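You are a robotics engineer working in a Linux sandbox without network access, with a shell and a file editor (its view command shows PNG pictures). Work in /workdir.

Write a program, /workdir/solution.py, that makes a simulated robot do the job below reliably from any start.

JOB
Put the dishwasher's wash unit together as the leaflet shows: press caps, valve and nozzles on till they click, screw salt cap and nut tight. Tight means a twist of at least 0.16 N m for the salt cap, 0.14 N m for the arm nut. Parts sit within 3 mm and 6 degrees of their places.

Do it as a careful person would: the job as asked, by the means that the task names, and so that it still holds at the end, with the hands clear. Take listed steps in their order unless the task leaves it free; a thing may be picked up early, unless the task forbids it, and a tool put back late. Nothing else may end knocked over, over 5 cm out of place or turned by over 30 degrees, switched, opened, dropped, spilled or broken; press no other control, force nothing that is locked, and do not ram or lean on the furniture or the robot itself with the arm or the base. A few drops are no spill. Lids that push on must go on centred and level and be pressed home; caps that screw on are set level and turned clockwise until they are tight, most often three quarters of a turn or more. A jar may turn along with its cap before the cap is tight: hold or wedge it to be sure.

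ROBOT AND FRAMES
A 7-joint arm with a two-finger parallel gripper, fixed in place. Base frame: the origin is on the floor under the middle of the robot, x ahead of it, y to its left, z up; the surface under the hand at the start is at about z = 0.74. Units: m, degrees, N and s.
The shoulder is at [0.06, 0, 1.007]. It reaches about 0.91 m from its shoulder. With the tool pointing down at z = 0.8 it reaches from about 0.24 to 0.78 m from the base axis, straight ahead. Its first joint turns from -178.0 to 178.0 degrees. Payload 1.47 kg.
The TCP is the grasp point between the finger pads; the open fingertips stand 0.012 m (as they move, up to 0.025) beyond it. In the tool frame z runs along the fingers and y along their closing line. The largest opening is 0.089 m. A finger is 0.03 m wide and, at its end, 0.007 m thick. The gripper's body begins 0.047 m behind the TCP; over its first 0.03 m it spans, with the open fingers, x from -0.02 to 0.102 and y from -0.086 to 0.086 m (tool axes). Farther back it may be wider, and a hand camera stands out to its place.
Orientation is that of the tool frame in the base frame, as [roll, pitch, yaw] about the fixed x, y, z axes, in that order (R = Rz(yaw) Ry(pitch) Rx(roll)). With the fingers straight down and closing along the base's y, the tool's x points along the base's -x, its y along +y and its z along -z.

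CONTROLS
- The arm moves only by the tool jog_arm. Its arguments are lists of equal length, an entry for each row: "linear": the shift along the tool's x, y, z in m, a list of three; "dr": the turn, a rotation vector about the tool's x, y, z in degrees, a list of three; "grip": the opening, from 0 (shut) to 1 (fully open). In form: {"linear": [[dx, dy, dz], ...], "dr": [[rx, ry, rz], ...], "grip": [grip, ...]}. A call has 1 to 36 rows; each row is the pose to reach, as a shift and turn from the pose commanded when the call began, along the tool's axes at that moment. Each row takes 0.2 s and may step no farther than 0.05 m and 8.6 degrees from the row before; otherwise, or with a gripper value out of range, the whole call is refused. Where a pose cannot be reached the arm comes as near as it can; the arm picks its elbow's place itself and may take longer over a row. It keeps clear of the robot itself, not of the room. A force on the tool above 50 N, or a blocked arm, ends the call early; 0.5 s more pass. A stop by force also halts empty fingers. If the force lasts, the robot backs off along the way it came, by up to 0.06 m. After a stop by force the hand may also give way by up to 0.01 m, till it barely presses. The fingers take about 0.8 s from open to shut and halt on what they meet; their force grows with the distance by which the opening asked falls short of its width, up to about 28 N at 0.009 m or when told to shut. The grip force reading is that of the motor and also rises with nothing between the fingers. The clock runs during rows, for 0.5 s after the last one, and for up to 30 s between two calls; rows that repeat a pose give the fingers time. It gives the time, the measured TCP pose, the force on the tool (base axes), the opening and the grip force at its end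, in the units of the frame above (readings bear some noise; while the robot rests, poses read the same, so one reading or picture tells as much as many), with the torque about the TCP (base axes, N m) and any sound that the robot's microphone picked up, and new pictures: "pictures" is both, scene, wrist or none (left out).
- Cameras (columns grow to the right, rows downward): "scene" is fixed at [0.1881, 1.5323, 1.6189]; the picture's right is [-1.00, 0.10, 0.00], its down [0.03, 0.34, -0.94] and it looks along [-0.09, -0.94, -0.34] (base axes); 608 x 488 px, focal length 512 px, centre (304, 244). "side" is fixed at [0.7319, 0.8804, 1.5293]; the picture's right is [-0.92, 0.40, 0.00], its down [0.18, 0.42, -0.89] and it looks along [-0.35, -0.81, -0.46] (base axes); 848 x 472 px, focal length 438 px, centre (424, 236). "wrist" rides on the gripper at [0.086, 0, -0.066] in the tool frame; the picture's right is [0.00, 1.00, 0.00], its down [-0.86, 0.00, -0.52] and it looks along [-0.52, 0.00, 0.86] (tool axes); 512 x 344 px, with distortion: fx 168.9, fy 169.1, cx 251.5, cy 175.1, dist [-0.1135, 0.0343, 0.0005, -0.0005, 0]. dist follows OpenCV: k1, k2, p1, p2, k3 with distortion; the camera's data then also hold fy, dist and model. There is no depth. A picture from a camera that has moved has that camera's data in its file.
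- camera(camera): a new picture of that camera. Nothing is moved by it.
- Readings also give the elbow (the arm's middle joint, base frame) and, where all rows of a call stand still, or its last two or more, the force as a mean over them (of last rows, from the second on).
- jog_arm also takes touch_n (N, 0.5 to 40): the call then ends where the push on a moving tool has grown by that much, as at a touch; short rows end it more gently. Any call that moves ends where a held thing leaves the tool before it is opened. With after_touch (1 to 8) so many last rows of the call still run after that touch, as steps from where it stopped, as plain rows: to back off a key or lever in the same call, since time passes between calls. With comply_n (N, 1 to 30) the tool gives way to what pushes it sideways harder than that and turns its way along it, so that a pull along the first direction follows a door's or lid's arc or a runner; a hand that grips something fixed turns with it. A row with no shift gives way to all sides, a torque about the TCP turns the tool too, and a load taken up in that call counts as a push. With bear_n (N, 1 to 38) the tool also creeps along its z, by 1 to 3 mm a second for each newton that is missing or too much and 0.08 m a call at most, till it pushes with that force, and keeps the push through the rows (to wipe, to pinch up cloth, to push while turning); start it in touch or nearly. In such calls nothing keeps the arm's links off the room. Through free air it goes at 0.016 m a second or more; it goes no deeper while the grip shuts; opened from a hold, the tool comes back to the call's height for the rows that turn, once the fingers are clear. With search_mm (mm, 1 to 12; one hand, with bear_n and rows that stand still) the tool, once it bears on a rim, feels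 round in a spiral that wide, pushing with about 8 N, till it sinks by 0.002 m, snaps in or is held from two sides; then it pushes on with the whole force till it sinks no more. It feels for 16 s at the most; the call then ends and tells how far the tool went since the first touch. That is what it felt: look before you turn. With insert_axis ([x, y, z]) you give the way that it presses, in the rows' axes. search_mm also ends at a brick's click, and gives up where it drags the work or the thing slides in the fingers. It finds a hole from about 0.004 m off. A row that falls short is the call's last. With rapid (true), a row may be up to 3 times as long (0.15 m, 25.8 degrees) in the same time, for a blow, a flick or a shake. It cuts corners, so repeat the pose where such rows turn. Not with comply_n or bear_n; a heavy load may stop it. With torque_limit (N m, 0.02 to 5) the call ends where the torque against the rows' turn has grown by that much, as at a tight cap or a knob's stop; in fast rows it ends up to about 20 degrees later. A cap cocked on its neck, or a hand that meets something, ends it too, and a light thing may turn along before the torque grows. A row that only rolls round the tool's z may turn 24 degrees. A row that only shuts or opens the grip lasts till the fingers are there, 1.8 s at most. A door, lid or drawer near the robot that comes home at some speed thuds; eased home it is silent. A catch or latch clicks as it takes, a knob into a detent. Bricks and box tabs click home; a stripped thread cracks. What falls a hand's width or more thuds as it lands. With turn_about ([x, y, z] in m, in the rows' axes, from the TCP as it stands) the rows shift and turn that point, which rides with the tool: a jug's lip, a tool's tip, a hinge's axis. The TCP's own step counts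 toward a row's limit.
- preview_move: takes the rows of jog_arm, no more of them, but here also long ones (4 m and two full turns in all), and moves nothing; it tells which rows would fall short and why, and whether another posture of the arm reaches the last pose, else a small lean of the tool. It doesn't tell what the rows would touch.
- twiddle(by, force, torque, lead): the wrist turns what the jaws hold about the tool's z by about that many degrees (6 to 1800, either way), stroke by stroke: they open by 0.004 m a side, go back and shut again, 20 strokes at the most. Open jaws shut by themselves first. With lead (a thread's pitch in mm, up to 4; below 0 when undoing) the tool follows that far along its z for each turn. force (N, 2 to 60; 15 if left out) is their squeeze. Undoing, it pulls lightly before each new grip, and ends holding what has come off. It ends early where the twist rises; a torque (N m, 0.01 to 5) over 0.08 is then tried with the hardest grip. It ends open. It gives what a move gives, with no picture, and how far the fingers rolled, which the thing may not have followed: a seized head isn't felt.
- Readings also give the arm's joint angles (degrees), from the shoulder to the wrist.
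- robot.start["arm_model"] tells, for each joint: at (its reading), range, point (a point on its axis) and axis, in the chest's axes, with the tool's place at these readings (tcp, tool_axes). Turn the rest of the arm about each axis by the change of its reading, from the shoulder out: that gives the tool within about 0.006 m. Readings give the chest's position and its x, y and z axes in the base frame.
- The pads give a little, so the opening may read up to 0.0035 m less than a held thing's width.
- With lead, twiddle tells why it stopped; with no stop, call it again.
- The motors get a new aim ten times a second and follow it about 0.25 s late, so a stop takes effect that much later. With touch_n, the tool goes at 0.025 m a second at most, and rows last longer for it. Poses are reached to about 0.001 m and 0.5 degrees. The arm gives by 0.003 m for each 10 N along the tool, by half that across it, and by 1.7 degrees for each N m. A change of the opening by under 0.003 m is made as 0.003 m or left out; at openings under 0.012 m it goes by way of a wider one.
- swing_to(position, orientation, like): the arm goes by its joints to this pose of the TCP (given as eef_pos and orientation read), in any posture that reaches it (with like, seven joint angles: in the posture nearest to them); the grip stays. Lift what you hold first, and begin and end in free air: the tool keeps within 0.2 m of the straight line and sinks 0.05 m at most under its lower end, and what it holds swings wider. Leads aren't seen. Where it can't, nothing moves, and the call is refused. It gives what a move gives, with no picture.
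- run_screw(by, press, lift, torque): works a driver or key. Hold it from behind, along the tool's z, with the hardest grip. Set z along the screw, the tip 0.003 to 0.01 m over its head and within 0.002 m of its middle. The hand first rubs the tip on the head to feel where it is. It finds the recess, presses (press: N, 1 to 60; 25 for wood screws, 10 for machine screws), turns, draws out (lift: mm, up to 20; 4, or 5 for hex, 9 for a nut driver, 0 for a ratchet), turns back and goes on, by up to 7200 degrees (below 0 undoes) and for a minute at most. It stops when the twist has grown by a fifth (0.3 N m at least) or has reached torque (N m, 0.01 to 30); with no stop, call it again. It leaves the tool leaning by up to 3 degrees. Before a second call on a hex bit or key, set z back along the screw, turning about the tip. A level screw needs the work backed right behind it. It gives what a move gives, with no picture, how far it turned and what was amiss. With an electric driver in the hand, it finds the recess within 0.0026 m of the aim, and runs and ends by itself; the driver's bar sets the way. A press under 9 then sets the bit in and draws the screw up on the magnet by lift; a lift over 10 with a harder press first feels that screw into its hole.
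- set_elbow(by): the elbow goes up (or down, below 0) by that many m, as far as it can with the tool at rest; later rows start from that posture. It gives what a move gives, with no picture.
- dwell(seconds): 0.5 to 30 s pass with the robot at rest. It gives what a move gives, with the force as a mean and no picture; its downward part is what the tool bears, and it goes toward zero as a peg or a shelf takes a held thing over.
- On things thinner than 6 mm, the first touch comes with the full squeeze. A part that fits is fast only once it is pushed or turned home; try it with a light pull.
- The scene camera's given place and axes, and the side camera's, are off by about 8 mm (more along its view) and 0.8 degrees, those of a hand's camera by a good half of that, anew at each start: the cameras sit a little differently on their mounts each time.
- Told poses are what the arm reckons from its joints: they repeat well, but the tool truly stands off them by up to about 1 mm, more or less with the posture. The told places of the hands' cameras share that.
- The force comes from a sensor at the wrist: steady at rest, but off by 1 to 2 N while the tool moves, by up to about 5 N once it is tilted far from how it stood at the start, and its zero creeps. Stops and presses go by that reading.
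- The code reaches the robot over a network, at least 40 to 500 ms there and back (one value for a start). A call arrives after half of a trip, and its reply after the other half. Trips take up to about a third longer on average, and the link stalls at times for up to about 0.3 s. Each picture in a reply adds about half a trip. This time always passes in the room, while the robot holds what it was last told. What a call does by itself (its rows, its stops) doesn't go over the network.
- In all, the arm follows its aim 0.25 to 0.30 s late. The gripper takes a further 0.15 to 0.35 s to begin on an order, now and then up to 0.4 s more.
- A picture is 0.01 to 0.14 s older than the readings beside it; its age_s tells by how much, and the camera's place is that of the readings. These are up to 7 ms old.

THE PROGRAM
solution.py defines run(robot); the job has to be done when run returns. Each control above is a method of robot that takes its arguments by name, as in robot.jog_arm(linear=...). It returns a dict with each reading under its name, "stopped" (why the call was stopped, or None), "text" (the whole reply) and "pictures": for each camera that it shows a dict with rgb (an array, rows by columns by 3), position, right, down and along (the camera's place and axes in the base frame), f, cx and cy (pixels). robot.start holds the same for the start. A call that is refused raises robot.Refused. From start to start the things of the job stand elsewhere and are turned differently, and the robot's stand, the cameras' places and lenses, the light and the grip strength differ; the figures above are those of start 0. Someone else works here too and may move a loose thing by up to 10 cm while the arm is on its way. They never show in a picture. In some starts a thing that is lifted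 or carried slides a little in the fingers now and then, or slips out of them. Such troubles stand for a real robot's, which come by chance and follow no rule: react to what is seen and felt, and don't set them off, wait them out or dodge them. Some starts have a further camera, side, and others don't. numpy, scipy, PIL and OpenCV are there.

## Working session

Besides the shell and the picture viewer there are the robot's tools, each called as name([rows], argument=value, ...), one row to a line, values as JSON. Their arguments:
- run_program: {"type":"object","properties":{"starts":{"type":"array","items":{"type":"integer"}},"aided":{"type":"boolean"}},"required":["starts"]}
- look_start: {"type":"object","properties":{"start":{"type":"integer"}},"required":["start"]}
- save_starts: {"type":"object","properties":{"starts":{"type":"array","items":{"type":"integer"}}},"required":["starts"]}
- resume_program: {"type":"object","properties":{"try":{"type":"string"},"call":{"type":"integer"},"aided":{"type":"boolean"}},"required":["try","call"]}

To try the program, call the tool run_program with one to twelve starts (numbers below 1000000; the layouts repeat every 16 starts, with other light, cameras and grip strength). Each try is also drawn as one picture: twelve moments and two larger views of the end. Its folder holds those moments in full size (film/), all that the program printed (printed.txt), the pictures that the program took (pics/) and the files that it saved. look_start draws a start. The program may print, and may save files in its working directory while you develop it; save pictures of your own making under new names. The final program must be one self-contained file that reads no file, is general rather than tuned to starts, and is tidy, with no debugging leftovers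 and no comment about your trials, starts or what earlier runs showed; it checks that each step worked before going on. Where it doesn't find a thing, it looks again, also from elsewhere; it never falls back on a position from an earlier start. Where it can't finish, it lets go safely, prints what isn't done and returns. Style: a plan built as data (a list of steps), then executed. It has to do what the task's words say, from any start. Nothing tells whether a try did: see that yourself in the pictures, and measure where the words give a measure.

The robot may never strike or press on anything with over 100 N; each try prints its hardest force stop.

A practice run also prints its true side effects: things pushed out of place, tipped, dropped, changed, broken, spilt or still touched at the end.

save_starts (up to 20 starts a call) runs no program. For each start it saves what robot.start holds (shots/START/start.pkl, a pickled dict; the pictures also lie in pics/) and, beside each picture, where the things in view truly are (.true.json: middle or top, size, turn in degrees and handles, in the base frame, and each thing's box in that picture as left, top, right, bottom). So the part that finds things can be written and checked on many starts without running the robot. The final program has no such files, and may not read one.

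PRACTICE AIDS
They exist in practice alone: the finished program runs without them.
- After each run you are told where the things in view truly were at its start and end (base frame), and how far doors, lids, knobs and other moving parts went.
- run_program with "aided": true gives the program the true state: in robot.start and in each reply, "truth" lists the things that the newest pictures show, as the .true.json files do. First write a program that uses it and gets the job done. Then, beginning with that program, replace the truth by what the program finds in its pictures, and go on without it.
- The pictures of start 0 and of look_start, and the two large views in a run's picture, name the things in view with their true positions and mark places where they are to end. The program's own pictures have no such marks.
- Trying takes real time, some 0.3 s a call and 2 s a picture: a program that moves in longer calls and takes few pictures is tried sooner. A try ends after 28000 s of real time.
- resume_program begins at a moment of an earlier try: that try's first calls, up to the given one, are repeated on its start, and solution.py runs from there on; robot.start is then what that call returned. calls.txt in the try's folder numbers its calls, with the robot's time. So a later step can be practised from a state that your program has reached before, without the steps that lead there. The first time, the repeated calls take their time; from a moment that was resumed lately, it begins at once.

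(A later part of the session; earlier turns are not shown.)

```bash
cd /workdir && wc -l src/* dev/*.py && cat build.sh
```

```text
   107 src/00_head.py
   225 src/10_shapes.py
   309 src/20_vision.py
   143 src/30_arm.py
   132 src/40_bench.py
   167 src/50_looking.py
   326 src/60_handling.py
    32 dev/ba0.py
    44 dev/ba1.py
    61 dev/collect.py
    33 dev/data.py
    81 dev/fitbase.py
    30 dev/lib0.py
    18 dev/mkbench.py
    39 dev/mock.py
    21 dev/o1.py
    26 dev/o2.py
    33 dev/rec.py
  1409 dev/sol.py
    21 dev/t1.py
    13 dev/t10.py
    27 dev/t11.py
    27 dev/t2.py
    22 dev/t3.py
    22 dev/t4.py
    12 dev/t5.py
    22 dev/t6.py
     4 dev/t7.py
    17 dev/t8.py
     5 dev/t9.py
    19 dev/view.py
    13 dev/vis0.py
    84 dev/x1.py
  3544 total
#!/bin/bash
# build.sh [extra files appended]
cd /workdir; cat src/*.py > dev/sol.py; cat src/*.py "$@" > solution.py
```

```bash
cd /workdir && cat src/00_head.py src/10_shapes.py
```

```text
"""Puts the dishwasher's wash unit together as its leaflet shows.

All things are found in the hand camera's pictures by fitting their known outlines. The camera's mount is
calibrated on the unit's base first. Then PLAN is worked through: each part is looked at, taken, checked in the
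fingers, set on its seat by feel, pressed or screwed home, and checked in its place.

Lengths are metres and angles degrees, except in the tables of shapes and seats, which are in millimetres.
"""
import re
from dataclasses import dataclass, field
from functools import cached_property

import cv2
import numpy as np
from scipy import ndimage
from scipy.spatial.transform import Rotation

MM = 0.001
UP = np.array([0.0, 0.0, 1.0])
TABLE_Z = 0.74
SHOULDER = np.array([0.06, 0.0, 1.007])
CAMERA = np.array([0.086, 0.0, -0.066])
FULL_OPENING = 0.0888


# ---------------------------------------------------------------------------------------------------- geometry

def unit(v):
    return v / (np.linalg.norm(v, axis=-1, keepdims=True) + 1e-12)


def turn(axis, degrees):
    return Rotation.from_rotvec(np.asarray(axis, float) * degrees, degrees=True).as_matrix()


def wrap(degrees, period=360.0):
    return (degrees + period / 2) % period - period / 2


def heading(v):
    return np.degrees(np.arctan2(v[1], v[0]))


def level(degrees):
    """The level unit vector with this heading."""
    return turn(UP, degrees)[:, 0]


def azimuth(point):
    return heading(point - SHOULDER)


def at_height(point, z):
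    return np.array([point[0], point[1], z])


def apart(a, b):
    """The level distance of two points."""
    return float(np.hypot(a[0] - b[0], a[1] - b[1]))


@dataclass(frozen=True, eq=False)
class Pose:
    p: np.ndarray
    R: np.ndarray = field(default_factory=lambda: np.eye(3))

    def __call__(self, points):
        return np.asarray(points) @ self.R.T + self.p

    def __matmul__(self, other):
        return Pose(self(other.p), self.R @ other.R)

    def local(self, points):
        return (np.asarray(points) - self.p) @ self.R

    def inverse(self):
        return Pose(-self.p @ self.R, self.R.T)

    def moved(self, shift):
        return Pose(self.p + shift, self.R)

    def nudged(self, twist):
        """Shifted by twist[:3] and turned about its own origin by twist[3:] (radians), in the outer frame."""
        return Pose(self.p + twist[:3], Rotation.from_rotvec(twist[3:]).as_matrix() @ self.R)

    def turned(self, axis, degrees, about):
        R = turn(axis, degrees)
        return Pose(about + R @ (self.p - about), R @ self.R)

    @property
    def yaw(self):
        return heading(self.R[:, 0])

    @property
    def lean(self):
        """The angle between its z axis and the vertical."""
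        return float(np.degrees(np.arccos(np.clip(self.R[2, 2], -1, 1))))


def standing(point, yaw=0.0):
    return Pose(np.asarray(point, float), turn(UP, yaw))


def fingertip(opening):
    """How far the fingertips stand beyond the TCP; the fingers swing on links."""
    return np.sqrt(0.0547 ** 2 - (0.035 - (FULL_OPENING - opening) / 2) ** 2) - 0.030


# ------------------------------------------------------------------------------------------------------ shapes

def circle(r, z, x=0, y=0, outside=0):
    """An edge on an upward face; outside is +1 where it is brighter outside, -1 where darker, 0 where unknown."""
    a = np.linspace(0, 2 * np.pi, int(np.clip(2.5 * r, 16, 48)), endpoint=False)
    points = np.c_[x + r * np.cos(a), y + r * np.sin(a), z + 0 * a]
    return points * MM, np.c_[np.sin(a), -np.cos(a), 0 * a], np.full(len(a), outside)


def polygon(corners, z, outside=0, spacing=5, trim=2):
    """Straight edges on an upward face, the corners given clockwise."""
    points, tangents = [], []
    for a, b in zip(corners, corners[1:] + corners[:1]):
        a, b = np.array([*a, z], float), np.array([*b, z], float)
        length = np.linalg.norm(b - a)
        along = np.linspace(trim, length - trim, max(2, int(length / spacing)))
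        points.append(a + along[:, None] * unit(b - a))
        tangents.append(np.tile(unit(b - a), (len(along), 1)))
    points = np.vstack(points)
    return points * MM, np.vstack(tangents), np.full(len(points), outside)


def rectangle(length, width, z, x=0, y=0, **style):
    a, b = length / 2, width / 2
    return polygon([(x - a, y + b), (x + a, y + b), (x + a, y - b), (x - a, y - b)], z, **style)


def drum(r, z0, z1, x=0, y=0):
    return np.array([r, z0, z1, x, y]) * MM


def block(length, width, z0, z1, x=0, y=0):
    """A box as its middle and its half sizes."""
    return np.array([[x, y, (z0 + z1) / 2], [length / 2, width / 2, (z1 - z0) / 2]]) * MM


@dataclass(frozen=True, eq=False)
class Shape:
    """A thing in its own frame, z up from its foot.

    Drums and blocks are its solids. The edges on its upward faces, the rims and sides of the outlined drums and
    the sides of the rods show in pictures; so does its colour, at the points of face but not at those of ground."""
    drums: tuple = ()
    blocks: tuple = ()
    edges: tuple = ()
    outlined: tuple = ()
    rods: tuple = ()
    colour: str = "grey"
    face: np.ndarray = None
    ground: np.ndarray = None
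    period: float = 0

    def outline(self, eye):
        """The points, tangents and brightness signs of the edges that show from the eye."""
        found = [[column[eye[2] > edge[0][:, 2]] for column in edge] for edge in self.edges]
        for r, z0, z1, x, y in self.outlined:
            for z, outward in ((z1, 1), (z0, -1)):
                points, tangents, signs = circle(r / MM, z / MM, x / MM, y / MM)
                in_front = ((eye - points) * (points - [x, y, z])).sum(1) > 0
                shown = in_front | (outward * (eye[2] - z) > 0)
                found.append((points[shown], tangents[shown], signs[shown]))
        for r, z0, z1, x, y in self.outlined + self.rods:
            distance = apart(eye, (x, y))
            if distance > 1.5 * r:
                heights = np.linspace(z0, z1, int((z1 - z0) / 0.003) + 2)[1:-1, None]
                for side in (1, -1):
                    rim = r * level(heading(eye - [x, y, 0]) + side * np.degrees(np.arccos(r / distance)))
                    found.append((rim + [x, y, 0] + heights * UP, np.tile(UP, (len(heights), 1)),
                                  np.zeros(len(heights))))
        return [np.concatenate(column) for column in zip(*found)]

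    def hides(self, eye, points, margin):
        """Which points lie behind its solids, these grown by the margin, as seen from the eye."""
        rays = points - eye + 1e-9
        spans = []
        for r, z0, z1, x, y in self.drums:
            a, b = (rays[:, :2] ** 2).sum(1), rays[:, :2] @ (eye[:2] - [x, y])
            square = b * b - a * (apart(eye, (x, y)) ** 2 - (r + margin) ** 2)
            root = np.sqrt(np.maximum(square, 0))
            ends = (np.array([[z0 - margin], [z1 + margin]]) - eye[2]) / rays[:, 2]
            spans.append((np.maximum((-b - root) / a, ends.min(0)), np.minimum((-b + root) / a, ends.max(0))))
        for middle, half in self.blocks:
            ends = (np.array([middle - half - margin, middle + half + margin])[:, None] - eye) / rays
            spans.append((ends.min(0).max(1), ends.max(0).min(1)))
        hidden = np.zeros(len(points), bool)
        for enter, leave in spans:
            hidden |= (enter < leave) & (enter < 1) & (leave > 0)
        return hidden

    def distance(self, points):
        """How far the points are from its solids; below 0 inside."""
        nearest = np.full(points.shape[:-1], np.inf)
        outside = [np.stack([np.hypot(points[..., 0] - x, points[..., 1] - y) - r,
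                             abs(points[..., 2] - (z0 + z1) / 2) - (z1 - z0) / 2], -1)
                   for r, z0, z1, x, y in self.drums]
        outside += [abs(points - middle) - half for middle, half in self.blocks]
        for d in outside:
            nearest = np.minimum(nearest, np.linalg.norm(np.maximum(d, 0), axis=-1) + np.minimum(d.max(-1), 0))
        return nearest

    @cached_property
    def skin(self):
        """Points spread over the tops and sides of its solids."""
        points = []
        for r, z0, z1, x, y in self.drums:
            points += [circle(k * r / MM, z / MM, x / MM, y / MM)[0][::int(1 / k)]
                       for z in np.linspace(z0, z1, int((z1 - z0) / 0.01) + 2) for k in (1, 0.4)]
        for middle, half in self.blocks:
            spacing = 0.006 if np.median(half) < 0.1 else 0.012
            axes = [np.linspace(-h, h, int(2 * h / spacing) + 2) for h in half]
            grid = np.stack(np.meshgrid(*axes), -1).reshape(-1, 3)
            points.append(middle + grid[(abs(grid[:, :2]) == half[:2]).any(1) | (grid[:, 2] == half[2])])
        return np.vstack(points)


def round_shape(colour, r, height, hole=0, under=(), rings=()):
    """A drum with a hole or spot in its top, perhaps standing on wider ones."""
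    drums = (drum(r, max((d[2] / MM for d in under), default=0), height), *under)
    face = np.vstack([circle(hole + k * (r - hole), height)[0] for k in (0.3, 0.5, 0.7)])
    ground = circle(drums[-1][0] / MM + 5, 0)[0]
    edges = (circle(hole, height, outside=1),) if hole > 2 else ()
    return Shape(drums=drums, outlined=drums, edges=edges + rings, colour=colour, face=face, ground=ground)


def patch(xs, ys, z):
    return np.array([(x, y, z) for x in xs for y in ys]) * MM


DECK = 40
DRAIN, SOCKET, FLOAT_POST, SALT_NECK = (-94, 52), (-32, 60), (30, 60), (96, 52)
FILTER_WELL, RECESS, SPINDLE = (-88, -50), (72, -52), (0, 0)
WELLS = ((DRAIN, 20.5, 23.5, 10.2), (SOCKET, 8.3, 11.5, 8.1), (SALT_NECK, 16.9, 20.5, 13.2),
         (FILTER_WELL, 27.3, 30.5, 12.2))
SPIGOTS = (-109, -77, -45, 45, 77, 109)

BASE = Shape(
    blocks=(block(280, 190, 0, DECK), block(16, 20, 12, 28, -94, 105), block(16, 20, 12, 28, 94, 105)),
    drums=(drum(5, DECK, DECK + 79), drum(4, DECK, DECK + 32, *FLOAT_POST), drum(3, DECK, DECK + 24, *DRAIN),
           *(drum(outer, DECK, DECK + rim, *at) for at, _, outer, rim in WELLS)),
    edges=(*(circle(inner, DECK + rim, *at, outside=1) for at, inner, _, rim in WELLS),
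           rectangle(88, 36, DECK + 0.2, *RECESS, outside=1),
           rectangle(266.5, 176.5, DECK + 0.4, outside=-1, trim=10)),
    rods=(drum(5, DECK + 10, DECK + 58),),
    face=patch(range(-120, 130, 10), (-12, 12, 22), DECK), period=360)
LEAFLET = Shape(blocks=(block(420, 297, -3, 0, 0, 148.5),), edges=(rectangle(420, 297, 0, 0, 148.5, spacing=10),),
                colour="paper", face=patch(range(-200, 210, 10), (4, 8), 0), period=360)
TRAY_FLOOR, TRAY_SIZE = 4, (308, 248)
TRAY = Shape(blocks=(*(block(308, 5, 0, 12, 0, y) for y in (-121.5, 121.5)),
                     *(block(5, 248, 0, 12, x, 0) for x in (-151.5, 151.5))),
             edges=(rectangle(308, 248, 12, spacing=8, trim=12),),
             colour="teal", face=patch(range(-140, 141, 20), (-110, -100, 100, 110), 12), period=180)
SIEVE = Shape(blocks=(block(100, 48, 0, 2), block(30, 11, 2, 22)), edges=(rectangle(100, 48, 2, spacing=3),),
              colour="paper", face=patch((-45, -37, -29, 29, 37, 45), range(-18, 19, 6), 2),
              ground=rectangle(112, 60, 0)[0], period=180)
SPRAY_ARM = Shape(
    blocks=(block(240, 22, 0, 14), block(140, 28, 0, 14)),
    drums=(drum(18, 0, 14), *(drum(4, 14, 22, x) for x in SPIGOTS)),
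    edges=(circle(5.4, 14, outside=1), *(circle(3.8, 22, x, outside=-1) for x in SPIGOTS),
           polygon([(-120, 10.5), (0, 15.5), (120, 10.5), (120, -10.5), (0, -15.5), (-120, -10.5)], 14, trim=6)),
    rods=tuple(drum(4, 14, 22, x) for x in SPIGOTS),
    face=patch((-95, -90, -63, -58, -30, -20, 20, 30, 58, 63, 90, 95), (-6, 0, 6), 14),
    ground=rectangle(252, 48, 0, spacing=10)[0], period=180)


@dataclass(frozen=True, eq=False)
class Kind:
    """A kind of part: its shape, its top, how far below the top the fingers reach, and its width across y and x."""
    shape: Shape
    top: float
    hold: float
    widths: tuple


KINDS = {
    "salt strainer": Kind(round_shape("green", 15.8, 26, rings=(circle(13.3, 26, outside=1),)), 26, 10, (32,)),
    "float": Kind(round_shape("white", 13, 20, hole=4.1), 20, 15, (26,)),
    "drain rotor": Kind(round_shape("yellow", 7, 25, hole=2.9, under=(drum(18, 0, 2),)), 25, 11, (14,)),
    "salt cap": Kind(round_shape("black", 25.5, 30.3), 31, 13, (51,)),
    "float cap": Kind(round_shape("green", 7.8, 14.4), 15, 11, (16,)),
    "drain cover": Kind(round_shape("white", 28, 31), 31, 20, (56,)),
    "fine filter": Kind(round_shape("grey", 26.5, 32, hole=23.1), 32, 16, (53,)),
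    "check valve": Kind(round_shape("red", 7.8, 25.5, hole=3), 26, 14, (16,)),
    "sump sieve": Kind(SIEVE, 22, 15, (11, 30)),
    "coarse filter": Kind(round_shape("blue", 7, 46, under=(drum(22.3, 0, 30),), rings=(circle(19.6, 30, outside=1),)), 46, 12, (14,)),
    "feed tower": Kind(round_shape("black", 15, 42, hole=5.5), 42, 16, (30,)),
    "bearing ring": Kind(round_shape("red", 13, 10, hole=5.5), 10, 8, (26,)),
    "spray arm": Kind(SPRAY_ARM, 14, 11, (36,)),
    "arm nut": Kind(round_shape("grey", 13.5, 17.5), 18, 13, (28,)),
    "blue nozzle": Kind(round_shape("blue", 7.8, 17.2, hole=1.5), 18, 13, (16,)),
    "orange nozzle": Kind(round_shape("orange", 7.8, 17.2, hole=1.5), 18, 13, (16,)),
}


# -------------------------------------------------------------------------------------------------------- the plan

@dataclass(frozen=True)
class Step:
    """A part, its place on the base, and the heights over the deck at which its foot meets its guide and ends."""
    part: str
    at: tuple
    entry: float
    foot: float
    fastening: str = "lay"
    torque: float = 0.0


PLAN = [
    Step("salt strainer", SALT_NECK, entry=13, foot=0),
    Step("float", FLOAT_POST, entry=32, foot=0),
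    Step("drain rotor", DRAIN, entry=24, foot=0),
    Step("salt cap", SALT_NECK, entry=13, foot=0, fastening="screw", torque=0.16),
    Step("float cap", FLOAT_POST, entry=32, foot=26.5, fastening="press"),
    Step("drain cover", DRAIN, entry=10, foot=0, fastening="press"),
    Step("fine filter", FILTER_WELL, entry=12, foot=0),
    Step("check valve", SOCKET, entry=8, foot=0, fastening="press"),
    Step("sump sieve", RECESS, entry=4, foot=2),
    Step("coarse filter", FILTER_WELL, entry=32, foot=2),
    Step("feed tower", SPINDLE, entry=79, foot=0),
    Step("bearing ring", SPINDLE, entry=79, foot=42),
    Step("spray arm", SPINDLE, entry=79, foot=52),
    Step("arm nut", SPINDLE, entry=79, foot=66, fastening="screw", torque=0.14),
    *(Step("blue nozzle", (x, 0), entry=74, foot=66, fastening="press") for x in (-45, 45, -77, 77)),
    *(Step("orange nozzle", (x, 0), entry=74, foot=66, fastening="press") for x in (-109, 109)),
]
```

```bash
cd /workdir && cat src/30_arm.py src/40_bench.py
```

```text
# ------------------------------------------------------------------------------------------------------- the arm

class Trouble(Exception):
    """A step did not go as it should; it may be tried again."""


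def tool_axes(facing, tilt=0.0):
    """The fingers point down and lean by the tilt toward the camera's side, which has the heading facing."""
    return turn(UP, facing) @ np.diag([1.0, -1.0, -1.0]) @ turn([0, 1, 0], tilt)


def facing_of(pose):
    return heading(pose.R[:, 1]) + 90


def wrist_turn(pose):
    return wrap(facing_of(pose) - azimuth(pose.p))


def overreach(pose):
    """How much too far the wrist joint would be from the shoulder."""
    axis = pose.R[:, 2]
    wrist = pose.p - 0.247 * axis - SHOULDER
    along = wrist @ axis
    return np.hypot(along, np.linalg.norm(wrist - along * axis) - 0.076) - 0.640


def within_reach(pose):
    return overreach(pose) <= 0 and apart(pose.p, SHOULDER) > 0.22 and abs(wrist_turn(pose)) <= 152


def drawn_in(pose):
    """The pose, moved toward the robot as far as the arm's reach demands."""
    for _ in range(8):
        pose = pose.moved(-max(overreach(pose), 0) * level(azimuth(pose.p)))
    return pose


def arc(start, goal):
    """Poses on a way round the robot that never takes the wrist through its end stop."""
    def numbers(pose):
        lean = Rotation.from_matrix(tool_axes(facing_of(pose)).T @ pose.R).as_rotvec()
        return np.array([wrap(azimuth(pose.p) - azimuth(start.p)), apart(pose.p, SHOULDER), pose.p[2],
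                         wrist_turn(pose), *lean])

    first, last = numbers(start), numbers(goal)
    swing, _, _, roll, *lean = last - first
    spin = np.hypot(swing + roll, np.degrees(np.linalg.norm(lean)))
    count = int(max(np.linalg.norm(goal.p - start.p) / 0.038, spin / 8.2, abs(roll) / 10)) + 1
    poses = []
    for swing, radius, z, roll, *lean in np.linspace(first, last, count + 1)[1:]:
        bearing = azimuth(start.p) + swing
        poses.append(Pose(at_height(SHOULDER + radius * level(bearing), z),
                          tool_axes(bearing + roll) @ Rotation.from_rotvec(lean).as_matrix()))
    return poses


def twist_between(a, b):
    """The shift (m) and the turn (degrees) from pose a to pose b, in a's axes."""
    return a.local(b.p), Rotation.from_matrix(a.R.T @ b.R).as_rotvec(degrees=True)


def steps_between(a, b, stride, spin_stride):
    shift, spin = twist_between(a, b)
    return int(np.ceil(max(np.linalg.norm(shift) / stride, np.linalg.norm(spin) / spin_stride, 1e-6)))


def line(start, goal, stride=0.02, spin_stride=8.0):
    """Poses on the straight way from start to goal."""
    shift, spin = twist_between(start, goal)
    count = steps_between(start, goal, stride, spin_stride)
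    return [start @ Pose(k * shift, turn(spin, k)) for k in np.arange(1, count + 1) / count]


def hand_shape(opening):
    """The fingers, their links, the gripper's body with its camera, and the wrist, in the tool frame."""
    tip, inner = fingertip(opening) / MM, opening / 2 / MM
    fingers = [block(width, thickness, z0, z1, 0, side * (inner + thickness / 2)) for side in (1, -1)
               for width, thickness, z0, z1 in ((30, 8, tip - 16, tip), (30, 14, tip - 36, tip - 16),
                                                (42, 34, -47, tip - 36))]
    return Shape(blocks=(*fingers, block(126, 176, -77, -45, 41), block(180, 180, -130, -77, 28),
                         block(140, 140, -330, -130)))


class Arm:
    """The robot's controls in terms of poses in the base frame."""

    def __init__(self, robot):
        self.robot = robot
        self.reply = robot.start
        self.aim = self.pose
        self.grip = 1.0

    @property
    def pose(self):
        return tool_pose(self.reply)

    @property
    def opening(self):
        return self.reply["grip_width"]

    @property
    def force(self):
        return np.array(self.reply.get("mean force", self.reply["wrist_force"]), float)

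    @property
    def twist(self):
        """The torque that resists a clockwise turn."""
        return self.reply["wrist_torque"][2]

    def heard_click(self):
        return bool(re.search(r"heard:.*(snap|click)", self.reply["text"]))

    def follow(self, poses, opening=None, **options):
        """Goes through the poses, a row each; returns why it was stopped, or None."""
        if opening is not None:
            self.grip = float(np.clip(opening / FULL_OPENING, 0, 1))
        poses = [pose for a, b in zip([self.aim, *poses], poses) for pose in line(a, b, 0.048, 8.5)]
        for first in range(0, len(poses), 36):
            rows = poses[first:first + 36]
            shifts, spins = zip(*(twist_between(self.aim, pose) for pose in rows))
            self.reply = self.robot.jog_arm(linear=np.array(shifts).tolist(), dr=np.array(spins).tolist(),
                                            grip=[self.grip] * len(rows), **options)
            self.aim = self.pose if self.reply["stopped"] else rows[-1]
            if self.reply["stopped"]:
                return self.reply["stopped"]

    def move(self, poses, opening=None):
        """Goes through the poses in free air and comes to rest."""
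        stop = self.follow(poses + poses[-1:], opening)
        shift, spin = twist_between(self.aim, self.pose)
        if stop or np.linalg.norm(shift) > 0.004 or np.linalg.norm(spin) > 2:
            self.aim = self.pose
            raise Trouble(f"the arm did not get there ({stop or 'it fell short'})")

    def set_opening(self, opening):
        self.follow([self.aim], opening)

    def shoot(self):
        """The latest readings with a new picture of the hand camera."""
        return {**self.reply, "pictures": self.robot.camera(camera="wrist")["pictures"]}


# ------------------------------------------------------------------------------------------- what is on the table

@dataclass(eq=False)
class Part:
    name: str
    body: Body = None
    step: Step = None

    @property
    def kind(self):
        return KINDS[self.name]


@dataclass(frozen=True, eq=False)
class Grasp:
    """The tool's pose in the frame of the part, and the part's width between the fingers."""
    tool: Pose
    width: float


def grasp_of(kind, side, tilt, shift, hold):
    """A grasp with the camera to this side of the part; the fingers' middle misses the part's axis by the shift."""
    width = kind.widths[side % 180 // 90] * MM
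    axes = tool_axes(side, tilt)
    tips = level(side) * shift + UP * (kind.top - hold + 15 * np.sin(np.radians(tilt))) * MM
    return Grasp(Pose(tips - fingertip(width) * axes[:, 2], axes), width)


class Bench:
    """The things on the table as far as they are known, and the room that they leave for the hand."""

    def __init__(self):
        self.base = self.leaflet = None
        self.trays = []
        self.parts = [Part(step.part) for step in PLAN]

    def fixtures(self):
        return [body for body in (self.base, self.leaflet, *self.trays) if body]

    def bodies(self, without=None):
        return self.fixtures() + [part.body for part in self.parts if part.body and part is not without]

    def floor_at(self, point):
        on_tray = any((abs(tray.pose.local(point)[:2]) < np.array(TRAY_SIZE) * MM / 2).all() for tray in self.trays)
        return TABLE_Z + on_tray * TRAY_FLOOR * MM

    def part(self, name):
        return next(part for part in self.parts if part.name == name)

    def loose_parts(self):
        return [part for part in self.parts if not part.step]

    def move_base(self, pose):
        """Records the base's new pose; the parts on it go along."""
        change = pose @ self.base.pose.inverse()
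        for body in [self.base] + [part.body for part in self.parts if part.step]:
            body.pose = change @ body.pose

    def seat(self, step):
        """The pose in which the step's part is to end."""
        frame = self.base.pose
        if step.at[0] in SPIGOTS and self.part("spray arm").step:
            frame = standing(frame.p, frame.yaw + wrap(self.part("spray arm").body.pose.yaw - frame.yaw, 180))
        return frame @ Pose(np.array([*step.at, DECK + step.foot]) * MM)

    def free_spot(self, part):
        """A pose on a tray, well within reach and near the part, where there is room all round it."""
        yaw, others = part.body.pose.yaw, self.room(part).points
        spots = [standing(tray.pose(np.array([x, y, TRAY_FLOOR]) * MM), yaw)
                 for tray in self.trays for x in range(-120, 121, 20) for y in range(-80, 81, 20)]
        options = [(10 * apart(spot.p, part.body.pose.p), spot) for spot in spots
                   if 0.36 < apart(spot.p, SHOULDER) < 0.68]
        spot = best_of(options, lambda spot: Body(part.kind.shape, spot).gap_to(others), enough=0.025, least=0.008)
        if spot is None:
            raise Trouble("there is no free spot on the trays")
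        return Pose(at_height(spot.p, self.floor_at(spot.p)), spot.R)

    def room(self, without=None):
        return Room(self.bodies(without))


class Room:
    """Tells how far the hand stays from some bodies."""

    def __init__(self, bodies):
        self.points = np.vstack([np.zeros((0, 3))] + [body.skin for body in bodies])

    def clearance(self, tool, hand, load=None):
        """The gap that the hand leaves at this pose; the load is a body in the tool's frame."""
        offsets = self.points - tool.p
        near = (offsets[:, 2] > -0.09) & (np.hypot(offsets[:, 0], offsets[:, 1]) < 0.2 + np.maximum(offsets[:, 2], 0))
        local = offsets[near] @ tool.R
        gap = hand.distance(local).min(initial=0.05)
        return min(gap, load.gap_to(local)) if load else gap

    def shaft(self, tool, hand, rise):
        """The gap that the hand leaves on its way straight down to this pose."""
        return min(self.clearance(tool.moved(k * rise * UP), hand) for k in (0, 0.3, 0.6, 1))

    def route(self, start, goal, hand, load=None):
        """Rows from start to goal: up, round the robot as low as is safe, and down."""
        wanted = min(0.015, self.clearance(start, hand, load), self.clearance(goal, hand, load)) - 0.001
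        lowest = max(start.p[2], goal.p[2], 0.86 if apart(start.p, goal.p) > 0.12 else 0)
        best = (-np.inf, None)
        for inward in (0, 0.06, 0.12):
            for height in lowest + np.array([0, 0.02, 0.04, 0.07, 0.11]):
                corners = [drawn_in(Pose(at_height(pose.p, height), pose.R)).moved(-inward * level(azimuth(pose.p)))
                           for pose in (start, goal)]
                rows = [pose for a, b in zip([start, *corners], [*corners, goal])
                        for pose in arc(a, b)]
                rows = [drawn_in(pose) for pose in rows[:-1]] + [goal]
                gap = min(self.clearance(pose, hand, load) for pose in rows)
                if gap >= wanted:
                    return rows
                best = max(best, (gap, rows), key=lambda entry: entry[0])
        if best[0] < min(wanted, 0.002):
            raise Trouble("there is no free way for the hand")
        return best[1]


def best_of(options, gap_of, enough=0.005, least=0.0008):
    """Of (cost, option) pairs, the option that best weighs its cost (mm) against its gap; None if none has room."""
    best, best_worth = None, -np.inf
    for cost, option in sorted(options, key=lambda entry: entry[0]):
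        if enough / MM - cost <= best_worth:
            break
        gap = gap_of(option)
        if gap >= least and min(gap, enough) / MM - cost > best_worth:
            best, best_worth = option, min(gap, enough) / MM - cost
    return best
```

```bash
cd /workdir && cat src/20_vision.py
```

```text
# ---------------------------------------------------------------------------------------------------- pictures

@dataclass(eq=False)
class Body:
    shape: Shape
    pose: Pose

    @property
    def skin(self):
        return self.pose(self.shape.skin)

    def gap_to(self, points):
        return self.shape.distance(self.pose.local(points)).min(initial=1.0)

    def overlaps(self, other):
        near = apart(self.pose.p, other.pose.p) < 0.4
        return near and min(self.gap_to(other.skin), other.gap_to(self.skin)) < -0.0015


def sample(image, uv, how=cv2.INTER_LINEAR):
    """The image's values at these pixels."""
    count = uv.size // 2
    grid = np.zeros((count // 256 + 1, 256, 2), np.float32)
    grid.reshape(-1, 2)[:count] = uv.reshape(-1, 2)
    values = cv2.remap(image, grid, None, how, borderMode=cv2.BORDER_REPLICATE)
    return values.reshape(-1, *image.shape[2:])[:count].reshape(uv.shape[:-1] + image.shape[2:])


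def ramp(value, zero, one):
    return np.clip((value - zero) / (one - zero), 0, 1)


HUES = {"blue": (-0.33, 0.47), "yellow": (0.15, -0.72), "orange": (0.52, -0.55), "red": (0.8, -0.08),
        "green": (-0.45, -0.42), "teal": (-0.25, -0.06), "wood": (0.19, -0.25)}
LIGHTNESS = {"white": (0.15, 0.45, 8, 9), "grey": (-0.6, -0.25, 0.45, 0.75), "black": (-9, -8, -0.35, 0.05),
             "paper": (-9, -8, 8, 9)}


def colour_likeness(image, free, colour):
    """Hues are told by log(R/G) and log(B/G); neutral tones by their lightness against the ground nearby."""
    logs = np.log(image + 8)
    chroma = logs[..., ::2] - logs[..., 1:2]
    strength = np.linalg.norm(chroma, axis=2)

    def hue(name):
        typical = np.array(HUES[name])
        agreement = chroma @ unit(typical) / (strength + 1e-6)
        return ramp(strength / np.linalg.norm(typical), 0.45, 0.75) * ramp(agreement, 0.88, 0.96)

    if colour in HUES:
        return hue(colour).astype(np.float32)
    ground = (np.maximum(hue("teal"), hue("wood")) + 0.01) * free + 1e-6
    light = ndimage.gaussian_filter((logs[..., 2] * ground)[::4, ::4], 6) / ndimage.gaussian_filter(ground[::4, ::4], 6)
    lightness = logs.max(2) - cv2.resize(light, image.shape[1::-1])
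    a, b, c, d = LIGHTNESS[colour]
    return (ramp(strength, 0.22, 0.12) * ramp(lightness, a, b) * ramp(lightness, d, c)).astype(np.float32)


class Picture:
    """A picture of the hand camera, with the tool's pose and the part of it that the hand leaves free."""

    def __init__(self, reply, mount, white):
        shot = reply["pictures"]["wrist"]
        self.image = cv2.GaussianBlur(shot["rgb"].astype(np.float32), (0, 0), 0.6)
        self.white = white
        self.maps = {}
        self.told = Pose(np.array(shot["position"]), np.column_stack([shot["right"], shot["down"], shot["along"]]))
        self.focal = np.array([shot["f"], shot.get("fy", shot["f"])])
        self.centre = np.array([shot["cx"], shot["cy"]]) - 0.5
        self.distortion = shot.get("dist", np.zeros(5))
        self.tool = tool_pose(reply)
        self.opening = reply["grip_width"]
        self.remount(mount)

    def remount(self, mount):
        self.camera = self.told @ mount
        self.free = np.zeros(self.image.shape[:2], np.uint8)
        self.free[4:262, 4:-4] = 1
        tip, inner = fingertip(self.opening), self.opening / 2
        for side in (1, -1):
            finger = [(x, side * y, z) for x in (-0.017, 0.017)
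                      for y, z in ((inner - 0.001, tip + 0.002), (inner + 0.010, tip + 0.002),
                                   (inner - 0.001, tip - 0.04), (inner + 0.018, tip - 0.04))]
            link = [(x, side * y, z) for x in (-0.02, 0.022)
                    for y, z in ((inner - 0.001, tip - 0.036), (inner + 0.034, tip - 0.036),
                                 (0.01, -0.047), (inner + 0.05, -0.047))]
            for corners in (finger, link):
                hull = cv2.convexHull(self.project(self.tool(corners)).astype(np.int32))
                cv2.fillConvexPoly(self.free, hull, 0)

    def project(self, points):
        local = self.camera.local(points)
        depth = np.maximum(local[..., 2], 1e-3)
        x, y = np.clip(local[..., 0] / depth, -4, 4), np.clip(local[..., 1] / depth, -4, 4)
        k1, k2, p1, p2, k3 = self.distortion
        r2 = x * x + y * y
        gain = 1 + r2 * (k1 + r2 * (k2 + r2 * k3))
        bent = np.stack([x * gain + 2 * p1 * x * y + p2 * (r2 + 2 * x * x),
                         y * gain + p1 * (r2 + 2 * y * y) + 2 * p2 * x * y], -1)
        return self.centre + self.focal * bent

    def shows(self, points, blockers=(), margin=0.0015):
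        """Which points are in the picture, and hidden neither by the hand nor by the blockers."""
        shown = sample(self.free, self.project(points), cv2.INTER_NEAREST) > 0
        for other in blockers:
            hidden = other.shape.hides(other.pose.local(self.camera.p), other.pose.local(points).reshape(-1, 3), margin)
            shown &= ~hidden.reshape(shown.shape)
        return shown

    def colours(self, points):
        return sample(self.image, self.project(points))

    def likeness(self, colour):
        """For each pixel, 0 to 1: how well it agrees with the named colour."""
        if (colour, *self.white) not in self.maps:
            self.maps[(colour, *self.white)] = colour_likeness(self.image / self.white, self.free, colour)
        return self.maps[(colour, *self.white)]

    def outline(self, body, blockers=()):
        """The body's edges as they should show here: points, pixels, pixel normals and brightness signs."""
        eye = body.pose.local(self.camera.p)
        points, tangents, signs = body.shape.outline(eye)
        placed = body.pose(points)
        shown = self.shows(placed, blockers) & ~body.shape.hides(eye, points, -0.0003)
        placed, tangents = placed[shown], tangents[shown] @ body.pose.R.T
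        pixels = self.project(placed)
        along = unit(self.project(placed + 1e-4 * tangents) - pixels)
        return placed, pixels, np.c_[along[:, 1], -along[:, 0]], signs[shown]

    def edge_offsets(self, pixels, normals, signs, reach):
        """How far along each normal the best edge lies (pixels), and how strong it is."""
        steps = np.arange(-reach - 1, reach + 1.01, 0.25)
        line = pixels[:, None] + steps[None, :, None] * normals[:, None]
        across = normals[:, None, ::-1] * [0.8, -0.8]
        profile = sum(sample(self.image, line + k * across, cv2.INTER_CUBIC) for k in (-1, 0, 1)) / 3
        slope = profile[:, 4:] - profile[:, :-4]
        steps = steps[2:-2]
        strength = np.where(signs[:, None] == 0, np.sqrt((slope ** 2).mean(2)), slope.mean(2) * signs[:, None])
        before, here, after = strength[:, :-2], strength[:, 1:-1], strength[:, 2:]
        peaks = np.where((here >= before) & (here > after), here, 0)
        best = (peaks * np.exp(-(steps[1:-1] / reach) ** 2)).argmax(1)
        rows = np.arange(len(best))
        a, b, c = before[rows, best], here[rows, best], after[rows, best]
        return steps[best + 1] + 0.125 * np.clip((a - c) / (a - 2 * b + c - 1e-6), -1, 1), peaks[rows, best]


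def tool_pose(reply):
    return Pose(np.array(reply["eef_pos"], float),
                Rotation.from_euler("xyz", reply["orientation"], degrees=True).as_matrix())


# ---------------------------------------------------------------------------------------------- fitting outlines

WEAKEST_EDGE = 3.0
EDGE_NOISE = 0.5
LOOSE, FIXED = 1.0, 1e-5


def edge_equations(picture, body, blockers, reach):
    """Weighted equations on the shift of the body's edge points: points, gradients, misses; and the counts."""
    points, pixels, normals, signs = picture.outline(body, blockers)
    if len(points) == 0:
        return points, points, np.zeros(0), np.zeros(2)
    offsets, strength = picture.edge_offsets(pixels, normals, signs, reach)
    gradients = np.column_stack([((picture.project(points + 1e-5 * axis) - pixels) * normals).sum(1) / 1e-5
                                 for axis in np.eye(3)])
    trust = np.clip(strength / WEAKEST_EDGE - 0.7, 0, 1) / (1 + (offsets / (0.35 * reach)) ** 2)
    weight = np.sqrt(trust) / EDGE_NOISE
    matched = (strength > WEAKEST_EDGE) & (abs(offsets) < 0.9)
    return points, gradients * weight[:, None], offsets * weight, np.array([matched.sum(), len(points)])


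def fit(body, pictures, spread, blockers=(), axes=np.eye(3), reaches=(4, 3, 2, 1.5, 1.5)):
    """Moves the body onto its edges. spread tells how far it may shift along the axes and turn about them.

    Returns the body, the share of its edge points that match, and their number."""
    start, twist = body.pose, np.zeros(6)
    both = np.kron(np.eye(2), axes)
    prior = both @ np.diag(1 / np.asarray(spread, float) ** 2) @ both.T
    counts = np.zeros(2)
    for reach in reaches:
        normal, right, counts = prior.copy(), -prior @ twist, np.zeros(2)
        for picture in pictures:
            points, gradients, misses, count = edge_equations(picture, body, blockers, reach)
            rows = np.c_[gradients, np.cross(points - body.pose.p, gradients)]
            normal += rows.T @ rows
            right += rows.T @ misses
            counts += count
        twist += np.linalg.solve(normal, right)
        body = Body(body.shape, start.nudged(twist))
    return body, counts[0] / max(counts[1], 1), int(counts[1])


def calibrate(base, pictures, mount):
    """Fits the base's place on the table together with the camera's mount, from pictures at several wrist turns."""
    prior = np.diag(1 / np.array([LOOSE, LOOSE, 0.0003, FIXED, FIXED, LOOSE] + [0.01] * 3 + [0.02] * 3) ** 2)
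    start, twist = base.pose, np.zeros(12)
    counts = np.zeros(2)
    for reach in (9, 7, 5, 4, 3, 2, 2, 1.5, 1.5):
        normal, right, counts = prior.copy(), -prior @ twist, np.zeros(2)
        for picture in pictures:
            points, gradients, misses, count = edge_equations(picture, base, (), reach)
            axes = picture.told.R
            rows = np.c_[gradients, np.cross(points - base.pose.p, gradients),
                         -gradients @ axes, -np.cross(points - picture.camera.p, gradients) @ axes]
            normal += rows.T @ rows
            right += rows.T @ misses
            counts += count
        twist += np.linalg.solve(normal, right)
        base = Body(base.shape, start.nudged(twist[:6]))
        for picture in pictures:
            picture.remount(mount.nudged(twist[6:]))
    return base, mount.nudged(twist[6:]), counts[0] / max(counts[1], 1)


# ------------------------------------------------------------------------------------------------ finding things

def templates(shape, rest, height, cell):
    """For each turn of the thing as it rests: kernels for its colour and for the run of its edges near this height."""
    points, tangents, _ = shape.outline(rest.local(10 * UP))
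    points, tangents = rest(points), tangents @ rest.R.T
    near = (abs(points[:, 2] - height) < 0.016) & (abs(tangents[:, 2]) < 0.9)
    points, tangents, face = points[near], tangents[near], rest(shape.face)
    runs = np.arctan2(tangents[:, 1], tangents[:, 0])
    size = np.linalg.norm(points[:, :2], axis=1).max()
    half = int(size / cell) + 3
    period = shape.period or 360 * (45 < rest.lean < 135)

    def kernel(at, values):
        cells = np.rint(at[:, :2] / cell).astype(int).clip(-half, half) + half
        grid = np.zeros((2 * half + 1,) * 2, np.float32)
        np.add.at(grid, (cells[:, 1], cells[:, 0]), values / len(at))
        return grid

    for yaw in np.arange(0, period, min(20, np.degrees(2.5 * cell / size))) if period else [0]:
        R, doubled = turn(UP, yaw), 2 * (runs + np.radians(yaw))
        yield yaw, [kernel(face @ R.T, 1), *(kernel(points @ R.T, w) for w in (1, np.cos(doubled), np.sin(doubled)))]


def candidates(shape, rest, pictures, middle, radius, floor, blockers, cell, count):
    """The likeliest poses of a thing that rests on this floor, from the pictures laid over one another at its top."""
    height = float(np.median(rest(shape.face)[:, 2]))
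    steps = np.arange(-radius, radius, cell)
    grid = np.stack([*np.meshgrid(middle[0] + steps, middle[1] + steps), np.full((len(steps),) * 2, floor + height)], -1)
    colour, along, aslant, total = np.zeros((4, *grid.shape[:2]), np.float32)
    for picture in pictures:
        rays = grid - picture.camera.p
        weight = (rays[..., 2] / (rays ** 2).sum(-1)) ** 2 * (np.hypot(rays[..., 0], rays[..., 1]) < -1.7 * rays[..., 2])
        weight[weight > 0] *= picture.shows(grid[weight > 0], blockers)
        pixels = picture.project(grid)
        view = cv2.GaussianBlur(np.log(sample(picture.image, pixels) + 20), (0, 0), 0.7)
        gx, gy = (cv2.Sobel(view, cv2.CV_32F, *order, scale=1 / 8) for order in ((1, 0), (0, 1)))
        energy = (gx ** 2 + gy ** 2).mean(2) + 0.02 ** 2
        colour += weight * sample(picture.likeness(shape.colour), pixels)
        along += weight * (gy ** 2 - gx ** 2).mean(2) / energy
        aslant += weight * -2 * (gx * gy).mean(2) / energy
        total += weight
    seen = (total > 0).astype(np.float32)
    colour, along, aslant = (layer / (total + 1e-6) for layer in (colour, along, aslant))
    best, best_yaw = np.zeros((2, *seen.shape))
    for yaw, (face, edge, cosine, sine) in templates(shape, rest, height, cell):
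        edges = cv2.filter2D(along, -1, cosine) + cv2.filter2D(aslant, -1, sine)
        score = np.maximum(edges, 0) * cv2.filter2D(colour, -1, face) / np.maximum(cv2.filter2D(seen, -1, edge), 0.6)
        best_yaw[score > best] = yaw
        best = np.maximum(best, score)
    peaks = np.argwhere((best == ndimage.maximum_filter(best, 9)) & (best > 0.04))
    peaks = sorted(map(tuple, peaks), key=lambda at: -best[at])[:count]
    return [standing(at_height(grid[at], floor), best_yaw[at]) @ rest for at in peaks]


def colour_share(body, pictures, blockers=(), points=None):
    """How much of the body's colour shows at its face, or at other points of its frame."""
    points = body.pose(body.shape.face if points is None else points)
    values = [sample(p.likeness(body.shape.colour), p.project(points))[p.shows(points, blockers)] for p in pictures]
    values = np.concatenate(values)
    return float(values.mean()) if len(values) else 0.0


def best_views(body, pictures, blockers, count=4):
    """The pictures that show the body best."""
    face = body.pose(body.shape.face)

    def worth(picture):
        ray = face.mean(0) - picture.camera.p
        return picture.shows(face, blockers).mean() * (ray[2] / (ray @ ray)) ** 2

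    ranked = sorted(pictures, key=worth, reverse=True)
    return [p for p in ranked[:count] if worth(p) >= 0.2 * worth(ranked[0])]


def judge(body, pictures, spread, blockers):
    """Fits the body; returns it and a score from 0 to 1 for how well its edges and its colour agree."""
    pictures = best_views(body, pictures, blockers)
    body, edges, count = fit(body, pictures, spread, blockers)
    score = edges * colour_share(body, pictures, blockers) ** 0.5 * min(1, count / 20)
    if body.shape.ground is not None and body.pose.p[2] < TABLE_Z + 0.02:
        score *= 1 - 0.6 * colour_share(body, pictures, [body, *blockers], body.shape.ground) ** 2
    return body, score


def search(shape, pictures, middle, radius, blockers=(), rest=Pose(np.zeros(3)), floor=TABLE_Z + 0.002, cell=0.0015,
           count=4):
    """The places where a thing of this shape may be, as (score, body), the best first."""
    spread = [0.01, 0.01, 0.002, FIXED, FIXED, 0.1]
    found = [judge(Body(shape, pose), pictures, spread, blockers)[::-1]
             for pose in candidates(shape, rest, pictures, middle, radius, floor, blockers, cell, count)]
    return sorted(found, key=lambda entry: -entry[0])
```

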